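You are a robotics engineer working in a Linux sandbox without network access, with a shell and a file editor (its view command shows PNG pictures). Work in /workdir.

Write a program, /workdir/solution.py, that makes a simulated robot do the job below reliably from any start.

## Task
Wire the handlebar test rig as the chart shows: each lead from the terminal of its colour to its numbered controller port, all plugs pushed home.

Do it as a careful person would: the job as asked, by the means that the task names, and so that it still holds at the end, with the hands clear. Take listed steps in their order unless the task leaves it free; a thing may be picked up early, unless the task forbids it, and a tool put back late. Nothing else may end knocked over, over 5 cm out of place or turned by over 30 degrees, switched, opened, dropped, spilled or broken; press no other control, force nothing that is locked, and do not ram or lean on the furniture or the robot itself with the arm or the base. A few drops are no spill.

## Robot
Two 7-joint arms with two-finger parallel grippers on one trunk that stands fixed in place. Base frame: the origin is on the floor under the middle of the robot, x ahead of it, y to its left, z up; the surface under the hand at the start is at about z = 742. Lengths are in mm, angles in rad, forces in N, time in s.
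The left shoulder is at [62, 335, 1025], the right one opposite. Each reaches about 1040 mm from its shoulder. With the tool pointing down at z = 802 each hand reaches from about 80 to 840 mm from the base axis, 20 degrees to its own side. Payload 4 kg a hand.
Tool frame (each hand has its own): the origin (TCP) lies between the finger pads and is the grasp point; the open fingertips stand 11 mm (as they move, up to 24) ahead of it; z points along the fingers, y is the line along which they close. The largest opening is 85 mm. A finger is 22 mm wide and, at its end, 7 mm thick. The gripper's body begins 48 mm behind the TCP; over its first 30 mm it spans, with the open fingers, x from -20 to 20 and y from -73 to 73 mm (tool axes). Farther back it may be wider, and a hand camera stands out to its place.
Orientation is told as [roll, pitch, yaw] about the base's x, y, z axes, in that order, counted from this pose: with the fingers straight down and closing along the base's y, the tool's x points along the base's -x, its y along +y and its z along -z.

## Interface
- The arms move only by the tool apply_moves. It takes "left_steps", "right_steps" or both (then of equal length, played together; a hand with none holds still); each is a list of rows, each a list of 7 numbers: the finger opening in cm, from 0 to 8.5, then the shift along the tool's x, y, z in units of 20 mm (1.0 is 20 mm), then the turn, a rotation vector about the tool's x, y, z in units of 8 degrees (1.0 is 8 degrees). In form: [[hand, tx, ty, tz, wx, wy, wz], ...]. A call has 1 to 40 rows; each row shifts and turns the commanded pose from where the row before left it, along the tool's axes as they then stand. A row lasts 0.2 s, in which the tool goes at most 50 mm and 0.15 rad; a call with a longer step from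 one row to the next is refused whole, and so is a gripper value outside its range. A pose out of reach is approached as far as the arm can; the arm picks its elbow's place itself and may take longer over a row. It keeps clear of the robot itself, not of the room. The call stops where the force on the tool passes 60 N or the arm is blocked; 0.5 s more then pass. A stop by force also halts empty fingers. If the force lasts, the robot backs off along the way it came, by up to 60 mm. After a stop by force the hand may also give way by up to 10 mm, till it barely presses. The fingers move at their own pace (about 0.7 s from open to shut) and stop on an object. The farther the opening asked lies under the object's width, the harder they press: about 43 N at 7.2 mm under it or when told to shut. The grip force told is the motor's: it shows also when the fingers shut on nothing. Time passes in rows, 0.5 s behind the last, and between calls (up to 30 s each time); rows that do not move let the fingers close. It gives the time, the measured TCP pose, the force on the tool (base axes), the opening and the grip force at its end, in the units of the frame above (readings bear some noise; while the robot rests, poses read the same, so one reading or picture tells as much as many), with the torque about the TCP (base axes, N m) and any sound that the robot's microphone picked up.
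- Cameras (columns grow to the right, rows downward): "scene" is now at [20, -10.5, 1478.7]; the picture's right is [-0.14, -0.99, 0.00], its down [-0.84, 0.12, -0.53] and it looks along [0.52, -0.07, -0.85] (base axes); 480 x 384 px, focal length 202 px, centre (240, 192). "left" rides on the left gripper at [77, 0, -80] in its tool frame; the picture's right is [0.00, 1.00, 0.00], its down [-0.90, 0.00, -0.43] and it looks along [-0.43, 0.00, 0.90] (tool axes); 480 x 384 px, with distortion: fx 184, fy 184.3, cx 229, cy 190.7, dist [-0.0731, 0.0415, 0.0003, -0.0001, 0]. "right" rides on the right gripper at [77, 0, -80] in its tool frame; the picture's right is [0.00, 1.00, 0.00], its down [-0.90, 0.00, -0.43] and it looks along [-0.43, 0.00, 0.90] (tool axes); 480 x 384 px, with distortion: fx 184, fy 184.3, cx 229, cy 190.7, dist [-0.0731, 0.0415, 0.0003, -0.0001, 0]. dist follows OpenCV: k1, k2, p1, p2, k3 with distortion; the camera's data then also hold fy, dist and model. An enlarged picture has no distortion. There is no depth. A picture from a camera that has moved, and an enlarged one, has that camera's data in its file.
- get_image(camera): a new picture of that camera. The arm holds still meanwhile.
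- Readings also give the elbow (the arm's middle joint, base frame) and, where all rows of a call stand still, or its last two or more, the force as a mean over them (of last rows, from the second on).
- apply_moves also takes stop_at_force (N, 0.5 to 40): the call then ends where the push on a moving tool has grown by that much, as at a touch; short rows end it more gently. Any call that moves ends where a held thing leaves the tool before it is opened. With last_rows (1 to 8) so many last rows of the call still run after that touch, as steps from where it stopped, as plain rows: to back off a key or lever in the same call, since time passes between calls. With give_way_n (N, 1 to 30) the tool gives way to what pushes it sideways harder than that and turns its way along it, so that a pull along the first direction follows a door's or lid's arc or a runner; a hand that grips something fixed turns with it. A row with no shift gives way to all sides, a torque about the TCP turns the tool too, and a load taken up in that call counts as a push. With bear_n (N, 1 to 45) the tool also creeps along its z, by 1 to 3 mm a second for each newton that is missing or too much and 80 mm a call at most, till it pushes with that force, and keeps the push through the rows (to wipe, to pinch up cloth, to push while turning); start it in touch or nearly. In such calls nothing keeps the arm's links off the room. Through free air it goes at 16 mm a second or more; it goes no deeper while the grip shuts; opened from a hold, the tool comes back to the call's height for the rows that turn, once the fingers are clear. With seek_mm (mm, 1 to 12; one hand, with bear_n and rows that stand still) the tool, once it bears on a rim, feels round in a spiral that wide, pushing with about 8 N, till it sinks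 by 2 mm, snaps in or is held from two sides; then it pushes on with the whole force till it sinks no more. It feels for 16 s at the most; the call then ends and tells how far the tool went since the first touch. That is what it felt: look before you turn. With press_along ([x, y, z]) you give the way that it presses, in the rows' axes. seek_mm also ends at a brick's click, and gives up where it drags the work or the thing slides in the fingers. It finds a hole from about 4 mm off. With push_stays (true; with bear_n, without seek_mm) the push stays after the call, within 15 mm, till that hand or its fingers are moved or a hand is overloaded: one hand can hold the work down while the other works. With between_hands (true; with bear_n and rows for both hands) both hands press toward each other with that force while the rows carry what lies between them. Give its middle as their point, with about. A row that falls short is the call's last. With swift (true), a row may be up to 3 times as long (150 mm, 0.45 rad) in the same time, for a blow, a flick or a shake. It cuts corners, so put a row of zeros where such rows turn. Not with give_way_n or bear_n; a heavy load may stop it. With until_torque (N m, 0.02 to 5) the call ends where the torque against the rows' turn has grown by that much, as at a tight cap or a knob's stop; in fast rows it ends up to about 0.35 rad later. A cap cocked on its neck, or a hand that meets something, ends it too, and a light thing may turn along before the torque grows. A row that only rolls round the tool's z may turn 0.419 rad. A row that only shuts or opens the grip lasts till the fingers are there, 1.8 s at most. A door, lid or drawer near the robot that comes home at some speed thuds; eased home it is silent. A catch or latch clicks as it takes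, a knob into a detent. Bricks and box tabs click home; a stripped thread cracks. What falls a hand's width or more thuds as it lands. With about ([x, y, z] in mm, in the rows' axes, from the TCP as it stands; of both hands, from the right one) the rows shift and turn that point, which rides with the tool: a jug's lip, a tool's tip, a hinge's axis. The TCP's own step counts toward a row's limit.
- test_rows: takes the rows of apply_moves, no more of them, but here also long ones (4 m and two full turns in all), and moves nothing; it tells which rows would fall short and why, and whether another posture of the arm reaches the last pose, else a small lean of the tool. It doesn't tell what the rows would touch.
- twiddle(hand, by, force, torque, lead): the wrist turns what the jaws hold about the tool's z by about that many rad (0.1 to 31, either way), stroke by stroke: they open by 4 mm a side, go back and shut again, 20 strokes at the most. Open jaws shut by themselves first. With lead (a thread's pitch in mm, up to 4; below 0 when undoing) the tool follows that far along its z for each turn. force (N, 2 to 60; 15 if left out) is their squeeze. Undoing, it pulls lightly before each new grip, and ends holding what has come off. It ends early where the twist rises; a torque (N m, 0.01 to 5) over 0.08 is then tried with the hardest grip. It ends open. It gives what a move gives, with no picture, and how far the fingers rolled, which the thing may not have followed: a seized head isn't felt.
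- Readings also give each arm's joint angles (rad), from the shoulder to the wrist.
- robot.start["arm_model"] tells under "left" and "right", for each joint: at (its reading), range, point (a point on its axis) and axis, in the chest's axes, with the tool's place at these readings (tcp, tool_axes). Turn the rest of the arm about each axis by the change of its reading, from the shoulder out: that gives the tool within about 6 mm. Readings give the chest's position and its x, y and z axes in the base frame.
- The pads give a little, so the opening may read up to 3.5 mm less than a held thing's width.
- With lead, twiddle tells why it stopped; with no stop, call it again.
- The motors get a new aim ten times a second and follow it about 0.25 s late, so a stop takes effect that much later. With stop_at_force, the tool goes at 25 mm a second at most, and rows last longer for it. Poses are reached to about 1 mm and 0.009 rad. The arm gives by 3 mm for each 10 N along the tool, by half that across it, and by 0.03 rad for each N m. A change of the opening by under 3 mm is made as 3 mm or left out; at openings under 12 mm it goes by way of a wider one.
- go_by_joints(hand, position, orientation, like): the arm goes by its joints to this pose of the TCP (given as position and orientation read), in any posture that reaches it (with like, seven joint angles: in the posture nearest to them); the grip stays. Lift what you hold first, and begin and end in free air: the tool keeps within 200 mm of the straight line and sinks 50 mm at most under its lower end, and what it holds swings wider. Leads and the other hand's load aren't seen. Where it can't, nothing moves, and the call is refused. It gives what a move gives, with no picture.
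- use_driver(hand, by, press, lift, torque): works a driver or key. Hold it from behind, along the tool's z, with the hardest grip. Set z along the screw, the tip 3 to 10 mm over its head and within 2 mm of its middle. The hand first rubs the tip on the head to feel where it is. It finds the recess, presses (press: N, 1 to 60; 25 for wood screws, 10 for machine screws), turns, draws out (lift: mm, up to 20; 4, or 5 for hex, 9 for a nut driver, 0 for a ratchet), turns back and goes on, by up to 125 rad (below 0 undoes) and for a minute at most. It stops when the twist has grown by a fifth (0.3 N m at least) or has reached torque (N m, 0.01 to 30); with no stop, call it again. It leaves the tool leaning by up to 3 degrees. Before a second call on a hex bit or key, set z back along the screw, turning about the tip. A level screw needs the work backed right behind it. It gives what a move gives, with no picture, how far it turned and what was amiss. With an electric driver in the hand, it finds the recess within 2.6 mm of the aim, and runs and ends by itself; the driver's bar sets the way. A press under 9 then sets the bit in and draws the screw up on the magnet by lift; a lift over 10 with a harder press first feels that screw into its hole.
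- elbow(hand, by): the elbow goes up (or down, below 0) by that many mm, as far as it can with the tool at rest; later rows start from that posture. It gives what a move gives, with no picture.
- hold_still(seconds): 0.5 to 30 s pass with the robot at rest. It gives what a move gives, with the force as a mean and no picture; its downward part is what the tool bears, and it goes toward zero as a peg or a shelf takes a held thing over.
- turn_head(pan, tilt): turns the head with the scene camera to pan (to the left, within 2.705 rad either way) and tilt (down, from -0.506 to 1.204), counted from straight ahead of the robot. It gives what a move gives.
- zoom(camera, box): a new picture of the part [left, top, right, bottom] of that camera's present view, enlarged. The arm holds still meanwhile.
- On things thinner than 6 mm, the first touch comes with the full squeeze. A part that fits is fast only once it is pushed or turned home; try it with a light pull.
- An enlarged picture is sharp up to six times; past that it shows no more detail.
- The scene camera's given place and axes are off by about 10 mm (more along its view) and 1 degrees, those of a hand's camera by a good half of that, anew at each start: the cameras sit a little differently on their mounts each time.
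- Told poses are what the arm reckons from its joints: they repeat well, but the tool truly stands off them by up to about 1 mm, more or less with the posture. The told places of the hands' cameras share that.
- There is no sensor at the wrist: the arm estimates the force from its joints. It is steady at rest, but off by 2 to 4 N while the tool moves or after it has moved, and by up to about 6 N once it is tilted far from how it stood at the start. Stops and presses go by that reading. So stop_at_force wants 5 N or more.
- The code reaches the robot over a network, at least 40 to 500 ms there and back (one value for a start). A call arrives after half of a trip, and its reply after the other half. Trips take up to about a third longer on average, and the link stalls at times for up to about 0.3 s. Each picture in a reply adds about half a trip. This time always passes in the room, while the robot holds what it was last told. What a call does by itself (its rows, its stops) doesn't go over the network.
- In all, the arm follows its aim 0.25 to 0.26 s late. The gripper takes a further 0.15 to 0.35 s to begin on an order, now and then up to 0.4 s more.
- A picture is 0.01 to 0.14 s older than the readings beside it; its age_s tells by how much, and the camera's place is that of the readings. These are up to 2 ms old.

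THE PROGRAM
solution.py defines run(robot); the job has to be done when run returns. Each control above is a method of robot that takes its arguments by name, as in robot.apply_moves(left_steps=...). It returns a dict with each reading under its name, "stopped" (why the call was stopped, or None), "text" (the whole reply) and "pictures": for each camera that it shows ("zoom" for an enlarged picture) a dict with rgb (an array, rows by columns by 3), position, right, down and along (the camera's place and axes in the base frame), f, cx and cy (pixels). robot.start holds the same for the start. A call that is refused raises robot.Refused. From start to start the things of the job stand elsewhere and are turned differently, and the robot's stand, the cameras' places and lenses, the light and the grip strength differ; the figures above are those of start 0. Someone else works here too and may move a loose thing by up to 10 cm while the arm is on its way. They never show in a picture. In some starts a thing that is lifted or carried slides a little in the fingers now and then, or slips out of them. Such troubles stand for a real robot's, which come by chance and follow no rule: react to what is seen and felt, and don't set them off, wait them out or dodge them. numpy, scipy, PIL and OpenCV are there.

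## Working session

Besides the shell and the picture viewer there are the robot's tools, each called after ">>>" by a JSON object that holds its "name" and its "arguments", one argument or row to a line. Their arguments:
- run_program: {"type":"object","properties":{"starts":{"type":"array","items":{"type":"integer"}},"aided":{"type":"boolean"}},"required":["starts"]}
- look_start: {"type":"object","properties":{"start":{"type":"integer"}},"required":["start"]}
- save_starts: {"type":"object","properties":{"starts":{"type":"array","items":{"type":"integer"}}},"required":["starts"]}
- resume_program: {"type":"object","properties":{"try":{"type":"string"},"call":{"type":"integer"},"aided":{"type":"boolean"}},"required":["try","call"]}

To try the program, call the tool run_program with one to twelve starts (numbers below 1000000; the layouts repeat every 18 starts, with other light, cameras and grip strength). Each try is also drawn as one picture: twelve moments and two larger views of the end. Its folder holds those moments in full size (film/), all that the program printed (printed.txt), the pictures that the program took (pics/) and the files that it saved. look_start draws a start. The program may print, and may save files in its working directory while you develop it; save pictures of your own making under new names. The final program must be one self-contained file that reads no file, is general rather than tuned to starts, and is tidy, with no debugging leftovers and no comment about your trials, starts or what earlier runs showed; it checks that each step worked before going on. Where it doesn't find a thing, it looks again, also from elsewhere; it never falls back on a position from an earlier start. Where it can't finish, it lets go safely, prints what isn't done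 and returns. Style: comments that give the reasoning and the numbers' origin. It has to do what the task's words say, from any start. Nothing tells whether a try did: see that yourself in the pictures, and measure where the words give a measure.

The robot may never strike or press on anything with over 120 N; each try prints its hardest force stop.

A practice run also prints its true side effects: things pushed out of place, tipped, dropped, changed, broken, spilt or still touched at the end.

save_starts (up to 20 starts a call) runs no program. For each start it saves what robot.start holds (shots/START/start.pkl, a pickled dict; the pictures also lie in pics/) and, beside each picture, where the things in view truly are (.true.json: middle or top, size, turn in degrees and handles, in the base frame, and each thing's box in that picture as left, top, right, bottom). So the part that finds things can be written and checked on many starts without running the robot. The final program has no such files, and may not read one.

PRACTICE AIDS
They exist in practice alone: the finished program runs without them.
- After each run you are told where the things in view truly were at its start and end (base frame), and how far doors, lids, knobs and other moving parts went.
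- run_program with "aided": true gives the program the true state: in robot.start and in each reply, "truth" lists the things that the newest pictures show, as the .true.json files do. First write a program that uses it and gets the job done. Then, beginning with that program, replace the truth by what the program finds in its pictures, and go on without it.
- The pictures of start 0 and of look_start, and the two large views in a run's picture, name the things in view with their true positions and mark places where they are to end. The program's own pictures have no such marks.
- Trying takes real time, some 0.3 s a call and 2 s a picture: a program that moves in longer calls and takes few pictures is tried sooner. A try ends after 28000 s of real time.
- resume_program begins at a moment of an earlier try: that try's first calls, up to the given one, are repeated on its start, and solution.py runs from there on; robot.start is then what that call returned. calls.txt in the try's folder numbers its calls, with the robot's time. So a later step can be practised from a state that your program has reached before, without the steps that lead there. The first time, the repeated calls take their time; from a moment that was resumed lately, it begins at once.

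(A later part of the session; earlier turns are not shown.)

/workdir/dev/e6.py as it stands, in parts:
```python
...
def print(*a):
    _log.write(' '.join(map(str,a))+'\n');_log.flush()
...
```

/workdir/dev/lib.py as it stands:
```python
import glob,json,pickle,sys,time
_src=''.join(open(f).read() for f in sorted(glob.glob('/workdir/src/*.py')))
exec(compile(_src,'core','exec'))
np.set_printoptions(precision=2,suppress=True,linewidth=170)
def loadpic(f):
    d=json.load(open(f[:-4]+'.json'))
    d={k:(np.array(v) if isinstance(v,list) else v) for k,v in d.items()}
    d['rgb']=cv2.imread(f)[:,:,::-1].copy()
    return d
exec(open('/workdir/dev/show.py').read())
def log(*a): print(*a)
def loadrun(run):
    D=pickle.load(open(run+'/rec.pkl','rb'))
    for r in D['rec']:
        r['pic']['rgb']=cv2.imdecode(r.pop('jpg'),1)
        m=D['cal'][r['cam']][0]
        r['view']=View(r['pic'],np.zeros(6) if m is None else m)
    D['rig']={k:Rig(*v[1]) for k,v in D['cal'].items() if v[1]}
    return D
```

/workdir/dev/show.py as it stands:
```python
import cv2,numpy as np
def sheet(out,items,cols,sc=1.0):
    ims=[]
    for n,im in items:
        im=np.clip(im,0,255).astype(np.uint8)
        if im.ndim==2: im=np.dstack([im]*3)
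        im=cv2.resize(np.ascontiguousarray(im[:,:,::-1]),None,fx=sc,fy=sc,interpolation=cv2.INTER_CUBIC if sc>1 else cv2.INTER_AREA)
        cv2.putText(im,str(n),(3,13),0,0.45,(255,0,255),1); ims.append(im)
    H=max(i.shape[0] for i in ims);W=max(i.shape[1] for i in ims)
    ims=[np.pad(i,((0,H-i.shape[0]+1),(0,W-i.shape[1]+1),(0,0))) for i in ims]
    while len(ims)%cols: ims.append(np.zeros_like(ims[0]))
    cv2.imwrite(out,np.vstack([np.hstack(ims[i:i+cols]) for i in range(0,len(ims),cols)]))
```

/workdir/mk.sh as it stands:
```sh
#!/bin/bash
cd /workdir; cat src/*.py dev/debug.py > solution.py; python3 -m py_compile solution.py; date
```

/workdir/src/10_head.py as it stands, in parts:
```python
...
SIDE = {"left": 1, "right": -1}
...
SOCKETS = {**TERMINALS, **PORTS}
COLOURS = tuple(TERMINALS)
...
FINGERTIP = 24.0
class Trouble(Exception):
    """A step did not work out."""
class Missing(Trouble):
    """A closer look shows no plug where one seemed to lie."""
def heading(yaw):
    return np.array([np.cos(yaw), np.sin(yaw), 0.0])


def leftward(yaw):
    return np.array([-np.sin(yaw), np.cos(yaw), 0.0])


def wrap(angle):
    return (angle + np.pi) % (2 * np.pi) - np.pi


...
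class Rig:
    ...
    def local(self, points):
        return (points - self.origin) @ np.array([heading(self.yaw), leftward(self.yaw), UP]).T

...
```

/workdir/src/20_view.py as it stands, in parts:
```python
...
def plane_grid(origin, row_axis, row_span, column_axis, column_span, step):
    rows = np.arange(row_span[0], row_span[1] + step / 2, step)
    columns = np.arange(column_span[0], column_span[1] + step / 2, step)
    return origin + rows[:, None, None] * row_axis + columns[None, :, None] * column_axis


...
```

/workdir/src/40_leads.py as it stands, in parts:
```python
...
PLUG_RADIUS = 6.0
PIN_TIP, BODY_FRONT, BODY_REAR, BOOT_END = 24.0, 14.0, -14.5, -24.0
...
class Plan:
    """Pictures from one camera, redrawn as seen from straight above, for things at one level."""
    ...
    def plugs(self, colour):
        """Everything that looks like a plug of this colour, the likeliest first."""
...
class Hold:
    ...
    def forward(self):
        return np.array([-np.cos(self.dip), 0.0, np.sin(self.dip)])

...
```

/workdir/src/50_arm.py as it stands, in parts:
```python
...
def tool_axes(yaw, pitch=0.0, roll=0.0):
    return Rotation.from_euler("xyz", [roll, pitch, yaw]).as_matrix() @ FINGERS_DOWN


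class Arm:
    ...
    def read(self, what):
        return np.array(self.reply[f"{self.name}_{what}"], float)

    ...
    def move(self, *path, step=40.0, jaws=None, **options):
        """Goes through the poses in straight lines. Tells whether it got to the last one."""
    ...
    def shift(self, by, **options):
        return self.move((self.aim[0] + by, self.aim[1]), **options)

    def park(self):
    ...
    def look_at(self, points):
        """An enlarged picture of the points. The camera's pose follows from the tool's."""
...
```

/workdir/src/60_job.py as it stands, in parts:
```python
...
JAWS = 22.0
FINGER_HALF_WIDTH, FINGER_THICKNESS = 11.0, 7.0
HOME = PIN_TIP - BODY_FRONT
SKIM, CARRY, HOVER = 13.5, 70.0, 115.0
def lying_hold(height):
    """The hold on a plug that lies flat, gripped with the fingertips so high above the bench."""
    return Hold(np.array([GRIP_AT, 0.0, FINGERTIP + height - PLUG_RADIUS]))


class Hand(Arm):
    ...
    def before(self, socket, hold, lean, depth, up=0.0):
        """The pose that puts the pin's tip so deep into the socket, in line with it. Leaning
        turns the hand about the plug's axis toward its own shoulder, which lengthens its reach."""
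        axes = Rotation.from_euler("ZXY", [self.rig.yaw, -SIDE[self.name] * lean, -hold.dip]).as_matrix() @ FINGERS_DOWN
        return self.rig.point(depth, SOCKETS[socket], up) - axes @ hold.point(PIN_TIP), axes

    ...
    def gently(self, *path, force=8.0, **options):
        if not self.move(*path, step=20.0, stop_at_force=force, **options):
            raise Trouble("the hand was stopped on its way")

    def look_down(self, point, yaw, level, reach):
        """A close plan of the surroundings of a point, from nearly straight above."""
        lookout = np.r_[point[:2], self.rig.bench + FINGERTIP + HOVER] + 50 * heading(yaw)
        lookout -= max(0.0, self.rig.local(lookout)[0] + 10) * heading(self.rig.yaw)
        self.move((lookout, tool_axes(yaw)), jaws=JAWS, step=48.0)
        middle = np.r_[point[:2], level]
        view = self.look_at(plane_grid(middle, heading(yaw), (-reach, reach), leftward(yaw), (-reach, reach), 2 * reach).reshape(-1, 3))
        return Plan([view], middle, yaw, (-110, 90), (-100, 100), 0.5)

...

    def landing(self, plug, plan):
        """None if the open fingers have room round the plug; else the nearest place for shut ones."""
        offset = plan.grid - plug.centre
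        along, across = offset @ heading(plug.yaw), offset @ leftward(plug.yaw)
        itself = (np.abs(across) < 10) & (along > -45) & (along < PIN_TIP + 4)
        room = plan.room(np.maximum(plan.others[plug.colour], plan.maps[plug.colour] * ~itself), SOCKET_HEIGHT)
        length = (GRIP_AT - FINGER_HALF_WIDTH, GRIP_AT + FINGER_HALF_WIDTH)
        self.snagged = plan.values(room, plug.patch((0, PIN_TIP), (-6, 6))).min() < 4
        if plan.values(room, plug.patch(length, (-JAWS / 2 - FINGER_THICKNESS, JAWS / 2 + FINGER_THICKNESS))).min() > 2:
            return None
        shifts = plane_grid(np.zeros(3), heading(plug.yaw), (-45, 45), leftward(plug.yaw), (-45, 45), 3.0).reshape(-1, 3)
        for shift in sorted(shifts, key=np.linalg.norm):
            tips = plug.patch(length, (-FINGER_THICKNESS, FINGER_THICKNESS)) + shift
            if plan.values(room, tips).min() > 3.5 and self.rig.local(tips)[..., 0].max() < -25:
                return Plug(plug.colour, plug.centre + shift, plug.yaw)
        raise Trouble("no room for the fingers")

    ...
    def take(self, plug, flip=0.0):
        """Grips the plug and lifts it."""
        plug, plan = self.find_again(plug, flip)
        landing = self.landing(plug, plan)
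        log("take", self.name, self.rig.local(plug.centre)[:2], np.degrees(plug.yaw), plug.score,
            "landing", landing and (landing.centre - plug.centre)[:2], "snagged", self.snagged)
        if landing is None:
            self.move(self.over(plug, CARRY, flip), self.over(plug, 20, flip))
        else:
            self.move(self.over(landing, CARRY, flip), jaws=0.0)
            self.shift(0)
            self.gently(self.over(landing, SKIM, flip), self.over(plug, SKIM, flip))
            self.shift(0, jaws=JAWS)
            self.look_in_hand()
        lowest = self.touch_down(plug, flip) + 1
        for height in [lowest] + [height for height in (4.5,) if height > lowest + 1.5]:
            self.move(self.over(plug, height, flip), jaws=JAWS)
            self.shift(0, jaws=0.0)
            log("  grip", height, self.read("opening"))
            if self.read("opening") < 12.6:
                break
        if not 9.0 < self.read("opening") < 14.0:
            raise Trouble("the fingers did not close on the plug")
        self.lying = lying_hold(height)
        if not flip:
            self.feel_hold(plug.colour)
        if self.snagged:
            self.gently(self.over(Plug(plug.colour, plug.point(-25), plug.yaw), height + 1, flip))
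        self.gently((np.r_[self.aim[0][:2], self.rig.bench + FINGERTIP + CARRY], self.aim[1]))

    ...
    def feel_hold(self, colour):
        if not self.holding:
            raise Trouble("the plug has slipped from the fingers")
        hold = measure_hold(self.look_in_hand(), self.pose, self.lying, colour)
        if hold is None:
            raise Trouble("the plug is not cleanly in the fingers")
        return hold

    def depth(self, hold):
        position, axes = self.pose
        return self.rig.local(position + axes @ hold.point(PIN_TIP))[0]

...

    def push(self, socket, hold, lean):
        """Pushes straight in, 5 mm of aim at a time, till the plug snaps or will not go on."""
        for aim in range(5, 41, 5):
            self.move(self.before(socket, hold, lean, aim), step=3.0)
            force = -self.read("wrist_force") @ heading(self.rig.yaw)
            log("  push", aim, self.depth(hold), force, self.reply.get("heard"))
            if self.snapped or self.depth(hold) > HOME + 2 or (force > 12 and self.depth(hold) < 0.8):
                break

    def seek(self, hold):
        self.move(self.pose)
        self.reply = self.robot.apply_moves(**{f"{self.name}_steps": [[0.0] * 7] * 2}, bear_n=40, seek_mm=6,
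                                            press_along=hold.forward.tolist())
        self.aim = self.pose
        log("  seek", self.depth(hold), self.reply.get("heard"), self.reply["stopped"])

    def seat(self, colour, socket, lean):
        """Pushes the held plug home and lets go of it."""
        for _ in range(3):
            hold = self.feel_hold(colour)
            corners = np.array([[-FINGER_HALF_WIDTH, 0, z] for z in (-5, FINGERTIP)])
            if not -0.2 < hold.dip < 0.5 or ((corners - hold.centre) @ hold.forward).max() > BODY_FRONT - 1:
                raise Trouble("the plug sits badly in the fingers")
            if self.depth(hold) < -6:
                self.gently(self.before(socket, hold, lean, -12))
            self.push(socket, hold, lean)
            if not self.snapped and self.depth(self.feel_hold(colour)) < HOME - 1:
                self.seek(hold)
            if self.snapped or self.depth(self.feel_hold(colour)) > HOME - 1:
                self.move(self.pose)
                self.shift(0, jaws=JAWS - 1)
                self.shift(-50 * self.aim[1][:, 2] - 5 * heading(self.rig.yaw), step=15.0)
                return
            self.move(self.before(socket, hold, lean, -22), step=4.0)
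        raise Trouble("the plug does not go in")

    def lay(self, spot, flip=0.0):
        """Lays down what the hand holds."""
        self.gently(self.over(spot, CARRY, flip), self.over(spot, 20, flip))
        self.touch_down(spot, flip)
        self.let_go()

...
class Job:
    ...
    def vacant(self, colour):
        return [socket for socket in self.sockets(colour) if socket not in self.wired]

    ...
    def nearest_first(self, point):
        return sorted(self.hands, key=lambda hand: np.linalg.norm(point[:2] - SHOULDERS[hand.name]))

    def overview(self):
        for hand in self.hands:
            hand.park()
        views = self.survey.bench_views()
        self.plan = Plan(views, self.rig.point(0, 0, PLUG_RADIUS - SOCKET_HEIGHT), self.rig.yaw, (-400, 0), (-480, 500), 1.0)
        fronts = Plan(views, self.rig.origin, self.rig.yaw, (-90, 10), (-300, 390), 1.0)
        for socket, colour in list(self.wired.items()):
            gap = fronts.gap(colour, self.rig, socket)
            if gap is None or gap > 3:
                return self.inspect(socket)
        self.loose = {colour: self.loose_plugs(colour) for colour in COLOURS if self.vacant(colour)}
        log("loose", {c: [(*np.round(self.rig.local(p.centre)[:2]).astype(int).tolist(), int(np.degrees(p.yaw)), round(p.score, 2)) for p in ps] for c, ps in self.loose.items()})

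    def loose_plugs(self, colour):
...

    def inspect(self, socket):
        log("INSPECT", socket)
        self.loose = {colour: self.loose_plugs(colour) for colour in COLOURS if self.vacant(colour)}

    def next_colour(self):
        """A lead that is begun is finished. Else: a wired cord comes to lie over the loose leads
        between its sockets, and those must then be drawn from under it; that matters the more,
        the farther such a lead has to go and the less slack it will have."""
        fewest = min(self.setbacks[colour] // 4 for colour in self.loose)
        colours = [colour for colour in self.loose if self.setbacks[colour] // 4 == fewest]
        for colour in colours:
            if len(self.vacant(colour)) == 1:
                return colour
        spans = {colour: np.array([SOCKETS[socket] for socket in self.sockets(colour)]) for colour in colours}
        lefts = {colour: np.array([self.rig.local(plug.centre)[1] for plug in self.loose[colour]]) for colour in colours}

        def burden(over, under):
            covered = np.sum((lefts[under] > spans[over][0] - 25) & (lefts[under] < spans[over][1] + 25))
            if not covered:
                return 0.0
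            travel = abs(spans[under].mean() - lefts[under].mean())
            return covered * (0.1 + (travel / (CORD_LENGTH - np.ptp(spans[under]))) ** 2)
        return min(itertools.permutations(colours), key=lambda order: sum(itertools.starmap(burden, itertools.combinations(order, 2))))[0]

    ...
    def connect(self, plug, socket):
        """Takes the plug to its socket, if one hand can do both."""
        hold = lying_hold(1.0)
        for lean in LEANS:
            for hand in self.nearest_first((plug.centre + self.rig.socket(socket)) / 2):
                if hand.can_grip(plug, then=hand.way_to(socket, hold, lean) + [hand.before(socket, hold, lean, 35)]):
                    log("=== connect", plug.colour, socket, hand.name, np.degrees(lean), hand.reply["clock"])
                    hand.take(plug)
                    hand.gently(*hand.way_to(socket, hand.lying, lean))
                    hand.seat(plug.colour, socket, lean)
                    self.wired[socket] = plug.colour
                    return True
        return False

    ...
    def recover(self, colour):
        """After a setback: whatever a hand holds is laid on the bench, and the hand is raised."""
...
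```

View /workdir/v/a.png

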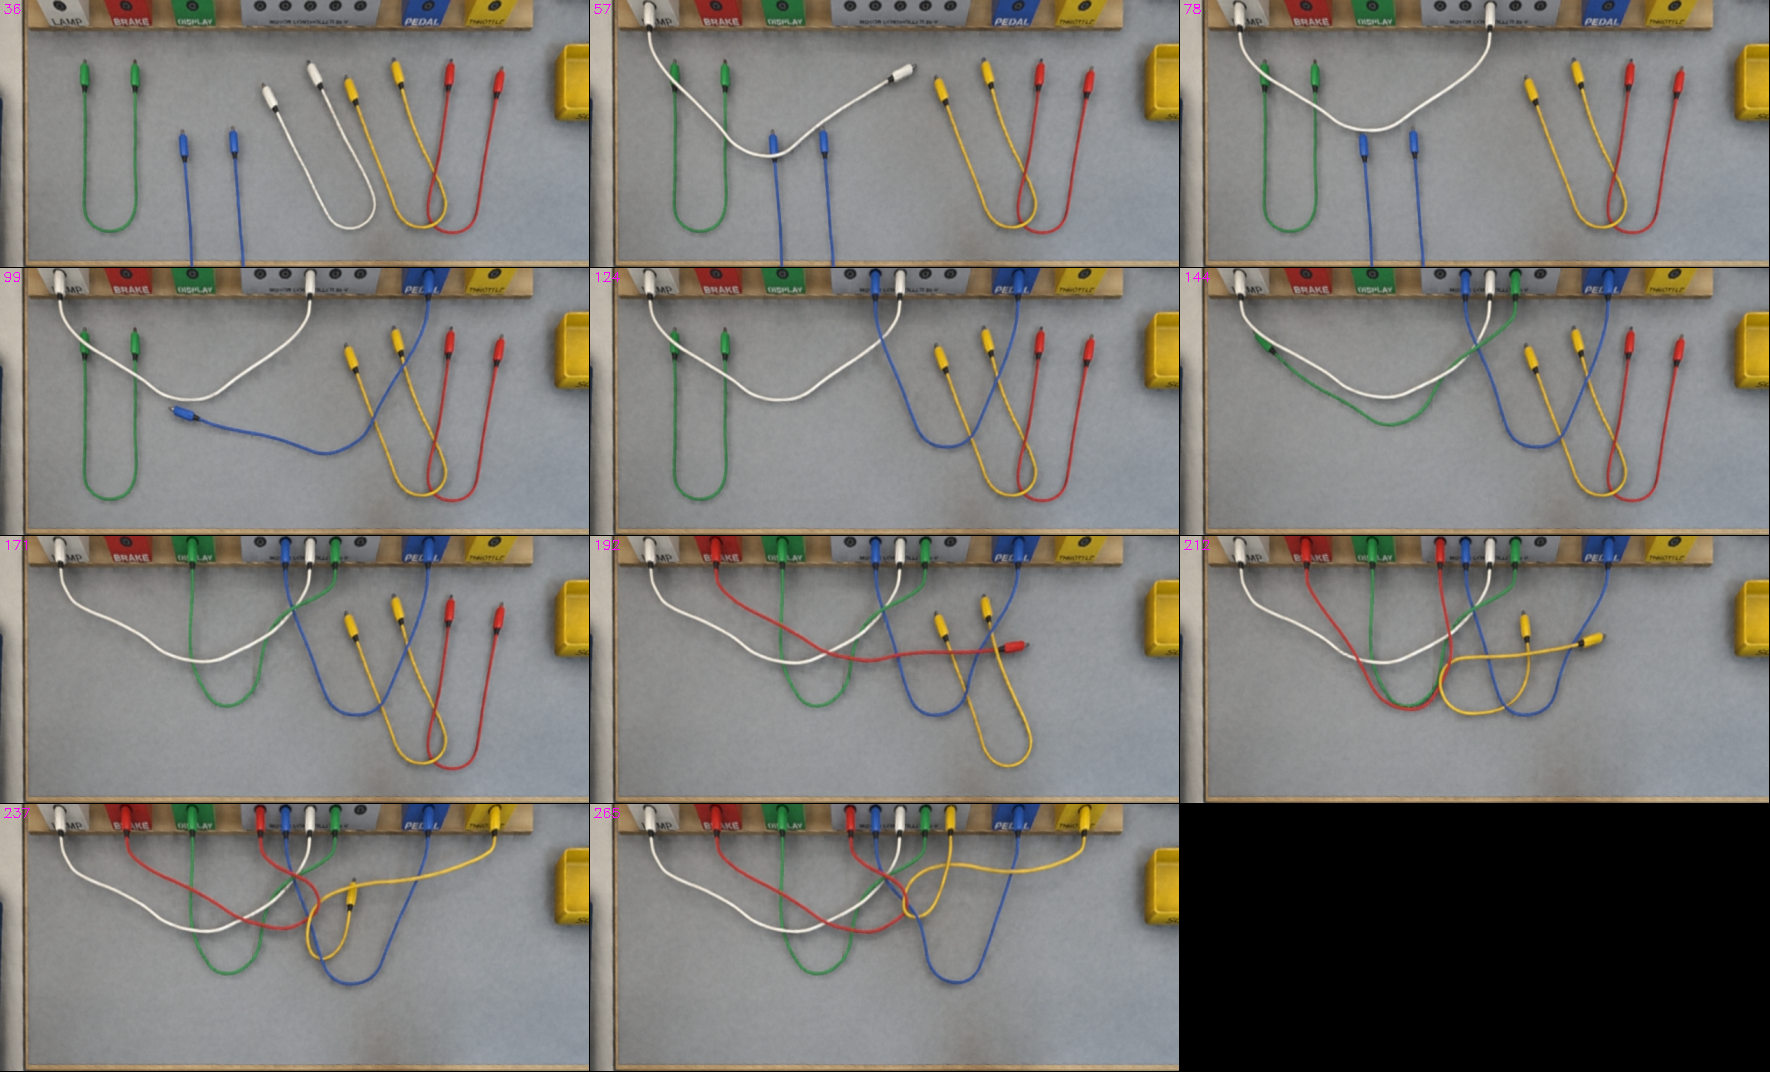

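```bash
cd /workdir && cat > dev/hist.py <<'EOF'
exec(open('dev/lib.py').read())
D=loadrun(sys.argv[1]); rig=D['rig']['scene']; R=D['rec']
H={}
for r in R:
    for t in r['truth'] or []:
        if 'plug' in t['name']:
            l=rig.local(np.array(t['centre']))
            if abs(l[2])<4 and l[0]>-25:
                k=min(SOCKETS,key=lambda s:abs(SOCKETS[s]-l[1])); h=H.setdefault(k,[])
                if not h or h[-1][1]!=t['centre'][0]: h.append((r['n'],t['centre'][0]))
print(H)
EOF
python3 dev/hist.py runs/011_start2; grep seat runs/011_start2/log.txt | tail -10
```

```text
{'white': [(57, 622.0)], 3: [(78, 623.0)], 'blue': [(99, 623.0)], 2: [(124, 621.0)], 4: [(144, 622.0)], 'green': [(171, 623.0)], 'red': [(192, 623.0)], 1: [(212, 622.0)], 'yellow': [(237, 623.0)], 5: [(265, 623.0)]}
[266]   seat white 0.00 -1.00 0.91 1.00 1.00
[266]   seat 3 0.50 1.00 0.82 1.00 1.00
[266]   seat blue 0.50 0.00 0.66 1.00 1.00
[266]   seat 2 2.50 0.00 0.60 1.00 1.00
[266]   seat 4 1.50 1.00 0.60 1.00 1.00
[266]   seat green 0.50 1.00 0.67 1.00 1.00
[266]   seat red 0.50 0.00 0.61 1.00 1.00
[266]   seat 1 1.50 -2.00 0.58 1.00 1.00
[266]   seat yellow 0.50 1.00 0.66 1.00 0.99
[266]   seat 5 -0.50 0.00 0.62 1.00 0.97
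```

View /workdir/v/b.png

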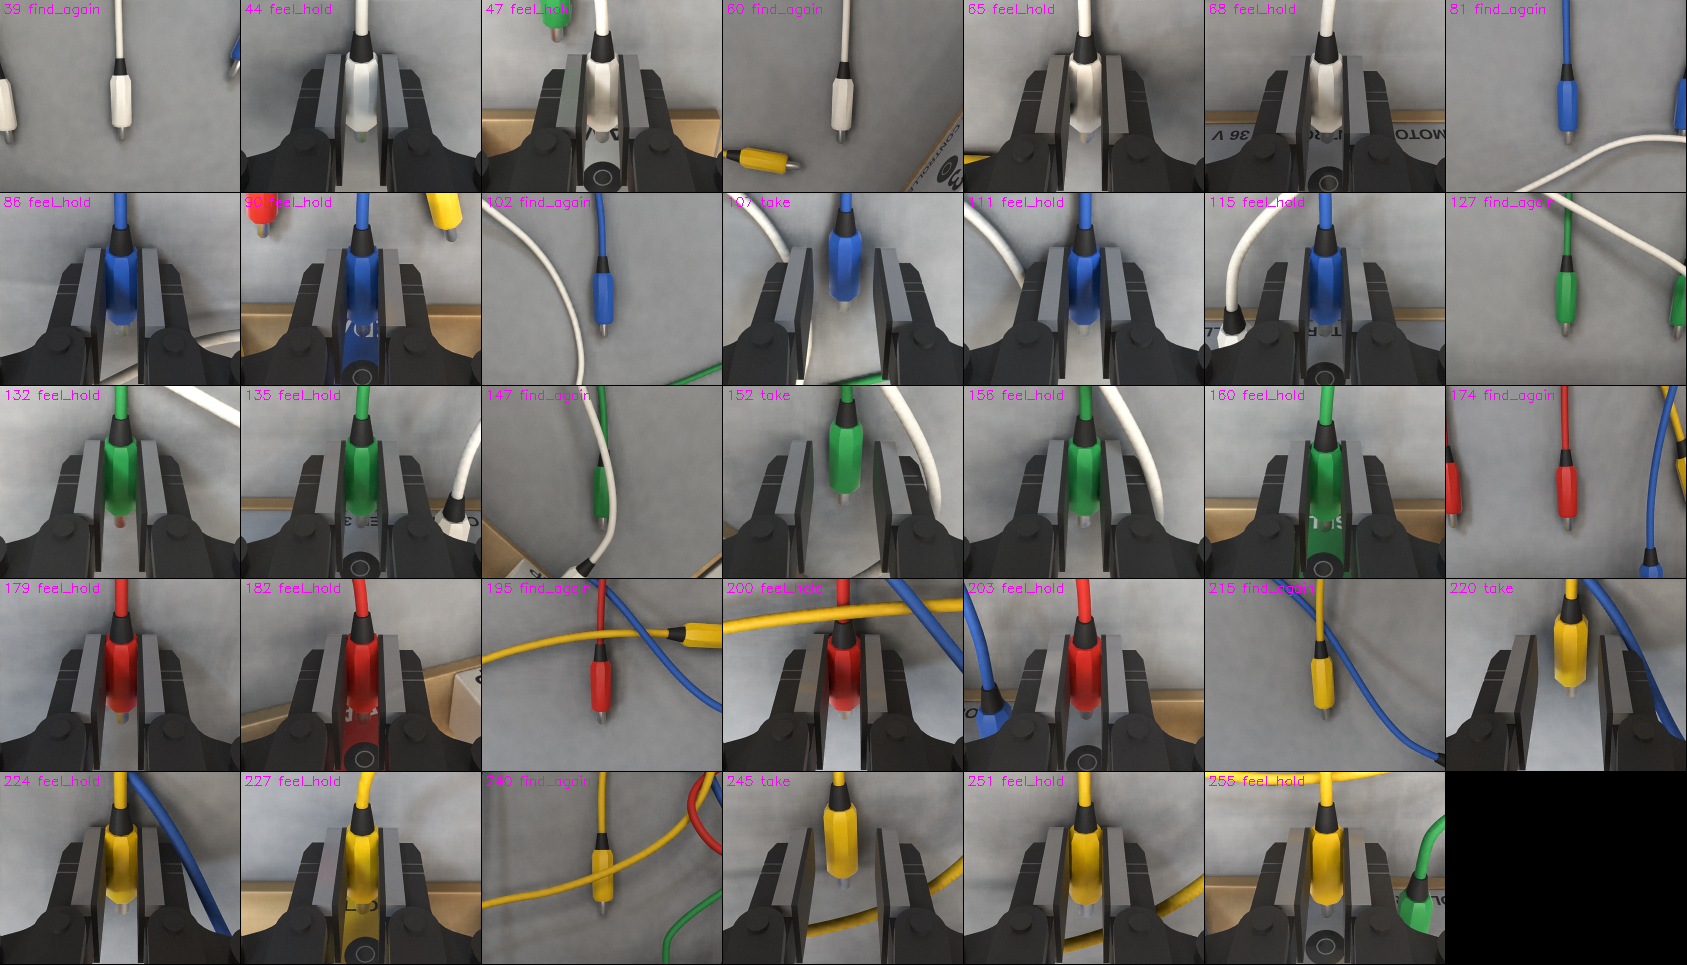

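```bash
cd /workdir && python3 - <<'EOF'
p='/workdir/src/60_job.py'; s=open(p).read()
def rep(a,b):
    global s
    assert s.count(a)==1,(a,s.count(a)); s=s.replace(a,b)
def between(a,b,new):
    global s
    i=s.index(a); j=s.index(b,i); s=s[:i]+new+s[j:]
between("    def look_down(","    def landing(",'''    def look_down(self, point, yaw, level, aside=0.0):
        """A close plan of the surroundings of a point, from nearly straight above."""
        lookout = np.r_[point[:2], self.rig.bench + FINGERTIP + HOVER] + 50 * heading(yaw) + aside * leftward(yaw)
        lookout -= max(0.0, self.rig.local(lookout)[0] + 10) * heading(self.rig.yaw)
        self.move((lookout, tool_axes(yaw)), jaws=JAWS, step=48.0)
        middle = np.r_[point[:2], level]
        view = self.look_at(plane_grid(middle, heading(yaw), (-55, 55), leftward(yaw), (-55, 55), 110).reshape(-1, 3))
        return Plan([view], middle, yaw, (-110, 90), (-100, 100), 0.5)

    def find_again(self, plug, flip=0.0):
        for aside in (0.0, 45.0 * SIDE[self.name]):
            plan = self.look_down(plug.centre, plug.yaw + flip, self.rig.bench + PLUG_RADIUS, aside)
            near = [found for found in plan.plugs(plug.colour) if np.linalg.norm(found.centre - plug.centre) < 30]
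            if near and abs(wrap(near[0].yaw - plug.yaw)) < 0.8:
                return near[0], plan
        raise Missing("the plug is not where it seemed to be")

''')
rep('self.read("opening") < 12.6','self.read("opening") < 13.2')
between("    def push(","    def lay(",'''    def push(self, socket, hold, lean):
        """Pushes straight in, 5 mm of aim at a time, till the plug is home or will not go on.
        Tells whether it snapped."""
        snapped = arrived = False
        for aim in np.arange(max(5, self.depth(hold) + 3), 46, 5):
            self.move(self.before(socket, hold, lean, aim), step=3.0)
            force = -self.read("wrist_force") @ heading(self.rig.yaw)
            log("  push", aim, self.depth(hold), force, self.reply.get("heard"))
            snapped |= self.snapped
            if arrived or (force > 12 and self.depth(hold) < 0.8):
                break
            arrived = snapped or self.depth(hold) > HOME
        return snapped

    def seek(self, hold):
        self.move(self.pose)
        self.reply = self.robot.apply_moves(**{f"{self.name}_steps": [[0.0] * 7] * 2}, bear_n=40, seek_mm=6,
                                            press_along=hold.forward.tolist())
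        self.aim = self.pose
        log("  seek", self.depth(hold), self.reply.get("heard"), self.reply["stopped"])
        return self.snapped

    def seat(self, colour, socket, lean):
        """Pushes the held plug home and lets go of it."""
        def looks_home():
            return self.depth(self.feel_hold(colour)) > HOME - 1
        for _ in range(3):
            hold = self.feel_hold(colour)
            corners = np.array([[-FINGER_HALF_WIDTH, 0, z] for z in (-5, FINGERTIP)])
            if not -0.2 < hold.dip < 0.5 or ((corners - hold.centre) @ hold.forward).max() > BODY_FRONT - 1:
                raise Trouble("the plug sits badly in the fingers")
            if self.depth(hold) < -6:
                self.gently(self.before(socket, hold, lean, -12))
            if self.push(socket, hold, lean) or looks_home() or self.seek(hold) or looks_home():
                self.move(self.pose)
                self.shift(0, jaws=JAWS - 1)
                self.shift(-50 * self.aim[1][:, 2] - 5 * heading(self.rig.yaw), step=15.0)
                return
            self.move(self.before(socket, hold, lean, -22), step=4.0)
        raise Trouble("the plug does not go in")

    def reseat(self, colour, socket, gap):
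        """Takes a plug that stands out of its socket, where it is, and pushes it home."""
        self.lying = lying_hold(1.0)
        self.move(self.before(socket, self.lying, 0.0, HOME - gap, 45), jaws=JAWS - 2)
        self.gently(self.before(socket, self.lying, 0.0, HOME - gap))
        self.shift(0, jaws=0.0)
        self.seat(colour, socket, 0.0)

''')
between("        for socket, colour in list(self.wired.items()):","        self.loose = {colour: self.loose_plugs(colour) for colour in COLOURS if self.vacant(colour)}\n        log(",'''        for socket, colour in list(self.wired.items()):
            gap = fronts.gap(colour, self.rig, socket)
            if gap is None or gap > 2:
                self.inspect(socket)
''')
between("    def inspect(","    def next_colour(",'''    def inspect(self, socket):
        """A close look at a plug that does not seem home from afar; it is pushed home if need be."""
        colour, point = self.wired[socket], self.rig.point(-20, SOCKETS[socket])
        hand = self.nearest_first(point)[0]
        gap = hand.look_down(point, self.rig.yaw, hand.rig.origin[2]).gap(colour, hand.rig, socket)
        log("INSPECT", socket, gap)
        try:
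            if gap is None:
                del self.wired[socket]
            elif gap > 2:
                hand.reseat(colour, socket, gap)
        except Trouble as trouble:
            log("TROUBLE", trouble)
            self.recover(colour)
        hand.park()

''')
rep("                    self.wired[socket] = plug.colour\n","                    self.wired[socket] = plug.colour\n                    self.setbacks[plug.colour] = 0\n")
open(p,'w').write(s)
EOF
cat > dev/res.py <<'EOF'
# judge a run from the truth in its last overview
exec(open('dev/lib.py').read())
for run in sys.argv[1:]:
    D=loadrun(run); rig=D['rig']['scene']; R=D['rec']
    T={tuple(t['centre']):t for r in R[-2:] for t in r['truth'] or [] if 'plug' in t['name']}
    print(run,[(t['name'][0],*rig.local(np.array(k)).round().astype(int).tolist()) for k,t in T.items()])
EOF
./mk.sh
```

```text
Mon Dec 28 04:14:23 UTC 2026
```

>>> {"name": "run_program", "arguments": {
  "starts": [1,8,14,17],
  "aided": true
}}

```text
start 1: the program ran to its end; ended at 583 s after 346 calls; force stops 0; side effects: none; picture: runs/012_start1/film.png
truly, at the start (base frame, mm): white rig lead middle [507.0, 41.0, 745.0]; white lead plug middle [631.0, 90.0, 748.0], turned -84.0 degrees; white lead plug middle [639.0, 18.0, 748.0], turned -84.0 degrees; red rig lead middle [398.0, -178.0, 745.0]; red lead plug middle [531.0, -168.0, 748.0], turned -104.0 degrees; red lead plug middle [517.0, -239.0, 748.0], turned -104.0 degrees; green rig lead middle [400.0, 169.0, 744.0]; green lead plug middle [520.0, 226.0, 748.0], turned -81.0 degrees; green lead plug middle [532.0, 155.0, 748.0], turned -80.0 degrees; blue rig lead middle [471.0, 184.0, 746.0]; blue lead plug middle [588.0, 234.0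, 748.0], turned -78.0 degrees; blue lead plug middle [602.0, 163.0, 748.0], turned -78.0 degrees; yellow rig lead middle [484.0, -193.0, 745.0]; yellow lead plug middle [591.0, -113.0, 748.0], turned -69.0 degrees; yellow lead plug middle [617.0, -180.0, 748.0], turned -69.0 degrees; scrap tray middle [602.0, -419.0, 756.0], turned -90.0 degrees
truly, at the end (base frame, mm): white rig lead middle [584.0, 159.0, 763.0]; white lead plug middle [672.0, 329.0, 784.0], turned -88.0 degrees; white lead plug middle [673.0, -11.0, 784.0], turned -90.0 degrees; red rig lead middle [552.0, 148.0, 763.0]; red lead plug middle [673.0, 57.0, 784.0], turned -90.0 degrees; green rig lead middle [553.0, 50.0, 762.0]; green lead plug middle [673.0, -45.0, 784.0], turned -91.0 degrees; blue rig lead middle [556.0, -64.0, 760.0]; blue lead plug middle [673.0, 23.0, 784.0], turned -89.0 degrees; blue lead plug middle [673.0, -170.0, 784.0], turned -92.0 degrees; yellow rig lead middle [552.0, -174.0, 762.0]; yellow lead plug middle [673.0, -79.0, 784.0], turned -90.0 degrees; yellow lead plug middle [673.0, -261.0, 784.0], turned -90.0 degrees; red knurled nut middle [582.0, -579.0, 859.0], turned -90.0 degrees; stripped gear middle [551.0, -579.0, 812.0], turned -90.0 degrees; folded blue t-shirt middle [456.0, 564.0, 769.0], turned -89.0 degrees

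start 8: the program ran to its end; ended at 552 s after 291 calls; force stops 0; side effects: none; picture: runs/012_start8/film.png
truly, at the start (base frame, mm): white rig lead middle [454.0, -6.0, 745.0]; white lead plug middle [587.0, -5.0, 748.0], turned -105.0 degrees; white lead plug middle [568.0, -75.0, 748.0], turned -105.0 degrees; red rig lead middle [456.0, -299.0, 745.0]; red lead plug middle [572.0, -234.0, 748.0], turned -76.0 degrees; red lead plug middle [589.0, -304.0, 748.0], turned -76.0 degrees; green rig lead middle [337.0, 153.0, 744.0]; green lead plug middle [426.0, 252.0, 748.0], turned -58.0 degrees; green lead plug middle [465.0, 191.0, 748.0], turned -58.0 degrees; blue rig lead middle [460.0, 160.0, 745.0]; blue lead plug middle [587.0, 181.0, 748.0], turned -94.0 degrees; blue lead plug middle [582.0, 109.0, 748.0], turned -94.0 degrees; yellow rig lead middle [450.0, -154.0, 745.0]; yellow lead plug middle [578.0, -117.0, 748.0], turned -89.0 degrees; yellow lead plug middle [578.0, -189.0, 748.0], turned -89.0 degrees
truly, at the end (base frame, mm): white rig lead middle [534.0, 107.0, 762.0]; white lead plug middle [622.0, 279.0, 784.0], turned -88.0 degrees; white lead plug middle [623.0, -61.0, 784.0], turned -90.0 degrees; red rig lead middle [502.0, 98.0, 762.0]; red lead plug middle [623.0, 189.0, 784.0], turned -89.0 degrees; red lead plug middle [623.0, 7.0, 784.0], turned -90.0 degrees; green rig lead middle [503.0, 1.0, 763.0]; green lead plug middle [623.0, -94.0, 784.0], turned -91.0 degrees; blue rig lead middle [509.0, -146.0, 763.0]; blue lead plug middle [623.0, -27.0, 784.0], turned -89.0 degrees; blue lead plug middle [623.0, -221.0, 784.0], turned -89.0 degrees; yellow rig lead middle [507.0, -203.0, 762.0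]; yellow lead plug middle [623.0, -129.0, 784.0], turned -90.0 degrees; yellow lead plug middle [623.0, -310.0, 784.0], turned -91.0 degrees; folded blue t-shirt middle [406.0, 514.0, 769.0], turned -89.0 degrees; red knurled nut middle [532.0, -629.0, 859.0], turned -90.0 degrees

start 14: the program ran to its end; ended at 558 s after 357 calls; force stops 0; side effects: none; picture: runs/012_start14/film.png
truly, at the start (base frame, mm): white rig lead middle [516.0, -32.0, 745.0]; white lead plug middle [647.0, -4.0, 748.0], turned -94.0 degrees; white lead plug middle [642.0, -76.0, 748.0], turned -94.0 degrees; red rig lead middle [434.0, -273.0, 745.0]; red lead plug middle [567.0, -283.0, 748.0], turned -110.0 degrees; red lead plug middle [543.0, -351.0, 748.0], turned -110.0 degrees; green rig lead middle [442.0, 145.0, 745.0]; green lead plug middle [550.0, 224.0, 748.0], turned -69.0 degrees; green lead plug middle [575.0, 156.0, 748.0], turned -70.0 degrees; blue rig lead middle [410.0, 11.0, 745.0]; blue lead plug middle [543.0, 16.0, 748.0], turned -103.0 degrees; blue lead plug middle [527.0, -54.0, 748.0], turned -104.0 degrees; yellow rig lead middle [441.0, -142.0, 745.0]; yellow lead plug middle [574.0, -131.0, 748.0], turned -101.0 degrees; yellow lead plug middle [561.0, -202.0, 748.0], turned -101.0 degrees; scrap tray middle [602.0, -519.0, 756.0], turned -90.0 degrees
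truly, at the end (base frame, mm): white rig lead middle [584.0, 58.0, 760.0]; white lead plug middle [673.0, 229.0, 784.0], turned -89.0 degrees; white lead plug middle [673.0, -110.0, 784.0], turned -92.0 degrees; red rig lead middle [566.0, 10.0, 762.0]; red lead plug middle [672.0, -43.0, 784.0], turned -89.0 degrees; green rig lead middle [553.0, -51.0, 763.0]; green lead plug middle [673.0, 49.0, 784.0], turned -90.0 degrees; green lead plug middle [673.0, -145.0, 784.0], turned -91.0 degrees; blue rig lead middle [554.0, -168.0, 763.0]; blue lead plug middle [673.0, -77.0, 785.0], turned -90.0 degrees; blue lead plug middle [673.0, -271.0, 784.0], turned -90.0 degrees; yellow rig lead middle [552.0, -273.0, 762.0]; yellow lead plug middle [673.0, -179.0, 784.0], turned -90.0 degrees; yellow lead plug middle [673.0, -361.0, 784.0], turned -90.0 degrees; folded blue t-shirt middle [456.0, 464.0, 769.0], turned -89.0 degrees; folded blue t-shirt middle [473.0, 469.0, 749.0], turned -91.0 degrees

start 17: the program ran to its end; ended at 552 s after 355 calls; force stops 0; side effects: none; picture: runs/012_start17/film.png
truly, at the start (base frame, mm): white rig lead middle [437.0, 101.0, 745.0]; white lead plug middle [570.0, 92.0, 748.0], turned -109.0 degrees; white lead plug middle [546.0, 24.0, 748.0], turned -109.0 degrees; red rig lead middle [404.0, -261.0, 745.0]; red lead plug middle [535.0, -236.0, 748.0], turned -95.0 degrees; red lead plug middle [528.0, -308.0, 748.0], turned -95.0 degrees; green rig lead middle [388.0, 216.0, 745.0]; green lead plug middle [469.0, 321.0, 748.0], turned -54.0 degrees; green lead plug middle [515.0, 264.0, 748.0], turned -55.0 degrees; blue rig lead middle [364.0, 163.0, 746.0]; blue lead plug middle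 [493.0, 200.0, 748.0], turned -87.0 degrees; blue lead plug middle [492.0, 131.0, 748.0], turned -90.0 degrees; yellow rig lead middle [389.0, -27.0, 745.0]; yellow lead plug middle [521.0, -41.0, 748.0], turned -112.0 degrees; yellow lead plug middle [495.0, -108.0, 748.0], turned -112.0 degrees; folded blue t-shirt middle [406.0, 564.0, 769.0], turned -89.0 degrees
truly, at the end (base frame, mm): white rig lead middle [535.0, 159.0, 759.0]; white lead plug middle [623.0, 329.0, 784.0], turned -89.0 degrees; white lead plug middle [623.0, -10.0, 784.0], turned -91.0 degrees; red rig lead middle [503.0, 143.0, 763.0]; red lead plug middle [623.0, 57.0, 784.0], turned -90.0 degrees; green rig lead middle [556.0, 22.0, 776.0]; green lead plug middle [623.0, -45.0, 785.0], turned -90.0 degrees; blue rig lead middle [533.0, -129.0, 767.0]; blue lead plug middle [623.0, 23.0, 784.0], turned -88.0 degrees; blue lead plug middle [623.0, -172.0, 784.0], turned -88.0 degrees; yellow rig lead middle [502.0, -171.0, 762.0]; yellow lead plug middle [623.0, -79.0, 784.0], turned -90.0 degrees; yellow lead plug middle [623.0, -261.0, 784.0], turned -90.0 degrees; red knurled nut middle [532.0, -579.0, 859.0], turned -90.0 degrees; brass axle sleeve middle [532.0, -579.0, 844.0], turned -90.0 degrees; black retaining plate middle [524.0, -579.0, 828.0], turned -90.0 degrees
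```

```bash
cd /workdir && ls && wc -l src/*.py dev/*.py && python3 dev/res.py runs/012_start*
```

```text
__pycache__
dev
mk.sh
pics
runs
shots
solution.py
src
start0
v
   61 src/10_head.py
   79 src/20_view.py
  131 src/30_rig.py
  213 src/40_leads.py
  101 src/50_arm.py
  547 src/60_job.py
   63 dev/ba1.py
   54 dev/base.py
   20 dev/cam.py
   45 dev/debug.py
   19 dev/e1.py
   28 dev/e2.py
   47 dev/e3.py
   25 dev/e4.py
   26 dev/e5.py
   38 dev/e6.py
   11 dev/hist.py
   26 dev/lg.py
   19 dev/lib.py
   12 dev/mont.py
   14 dev/ov.py
    6 dev/res.py
   12 dev/show.py
   11 dev/t1.py
    9 dev/t10.py
   25 dev/t2.py
   11 dev/t3.py
   16 dev/t4.py
   19 dev/t5.py
   13 dev/t6.py
   14 dev/t7.py
   23 dev/t8.py
   10 dev/t9.py
 1748 total
runs/012_start1 [('w', -15, 340, 0), ('w', -14, 0, 0), ('r', -14, 250, 0), ('r', -14, 68, 0), ('g', -15, 160, 0), ('g', -14, -34, 0), ('b', -14, 34, 0), ('b', -13, -159, 0), ('y', -13, -68, 0), ('y', -13, -250, 0)]
runs/012_start14 [('w', -14, 339, 1), ('w', -14, 0, 1), ('r', -14, 249, 1), ('r', -15, 67, 1), ('g', -14, 159, 1), ('g', -14, -35, 1), ('b', -14, 33, 2), ('b', -14, -161, 1), ('y', -14, -69, 1), ('y', -14, -251, 1)]
runs/012_start17 [('w', -13, 340, 0), ('w', -14, 1, 0), ('r', -14, 250, 0), ('r', -14, 68, 0), ('g', -14, 160, 0), ('g', -14, -34, 1), ('b', -14, 34, 0), ('b', -14, -161, 0), ('y', -14, -68, 0), ('y', -14, -250, 0)]
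runs/012_start8 [('w', -15, 340, 0), ('w', -14, 0, 0), ('r', -14, 250, 0), ('r', -14, 68, 0), ('g', -14, 160, 0), ('g', -14, -33, 0), ('b', -14, 34, 0), ('b', -14, -160, 0), ('y', -14, -68, 0), ('y', -14, -249, 0)]
```

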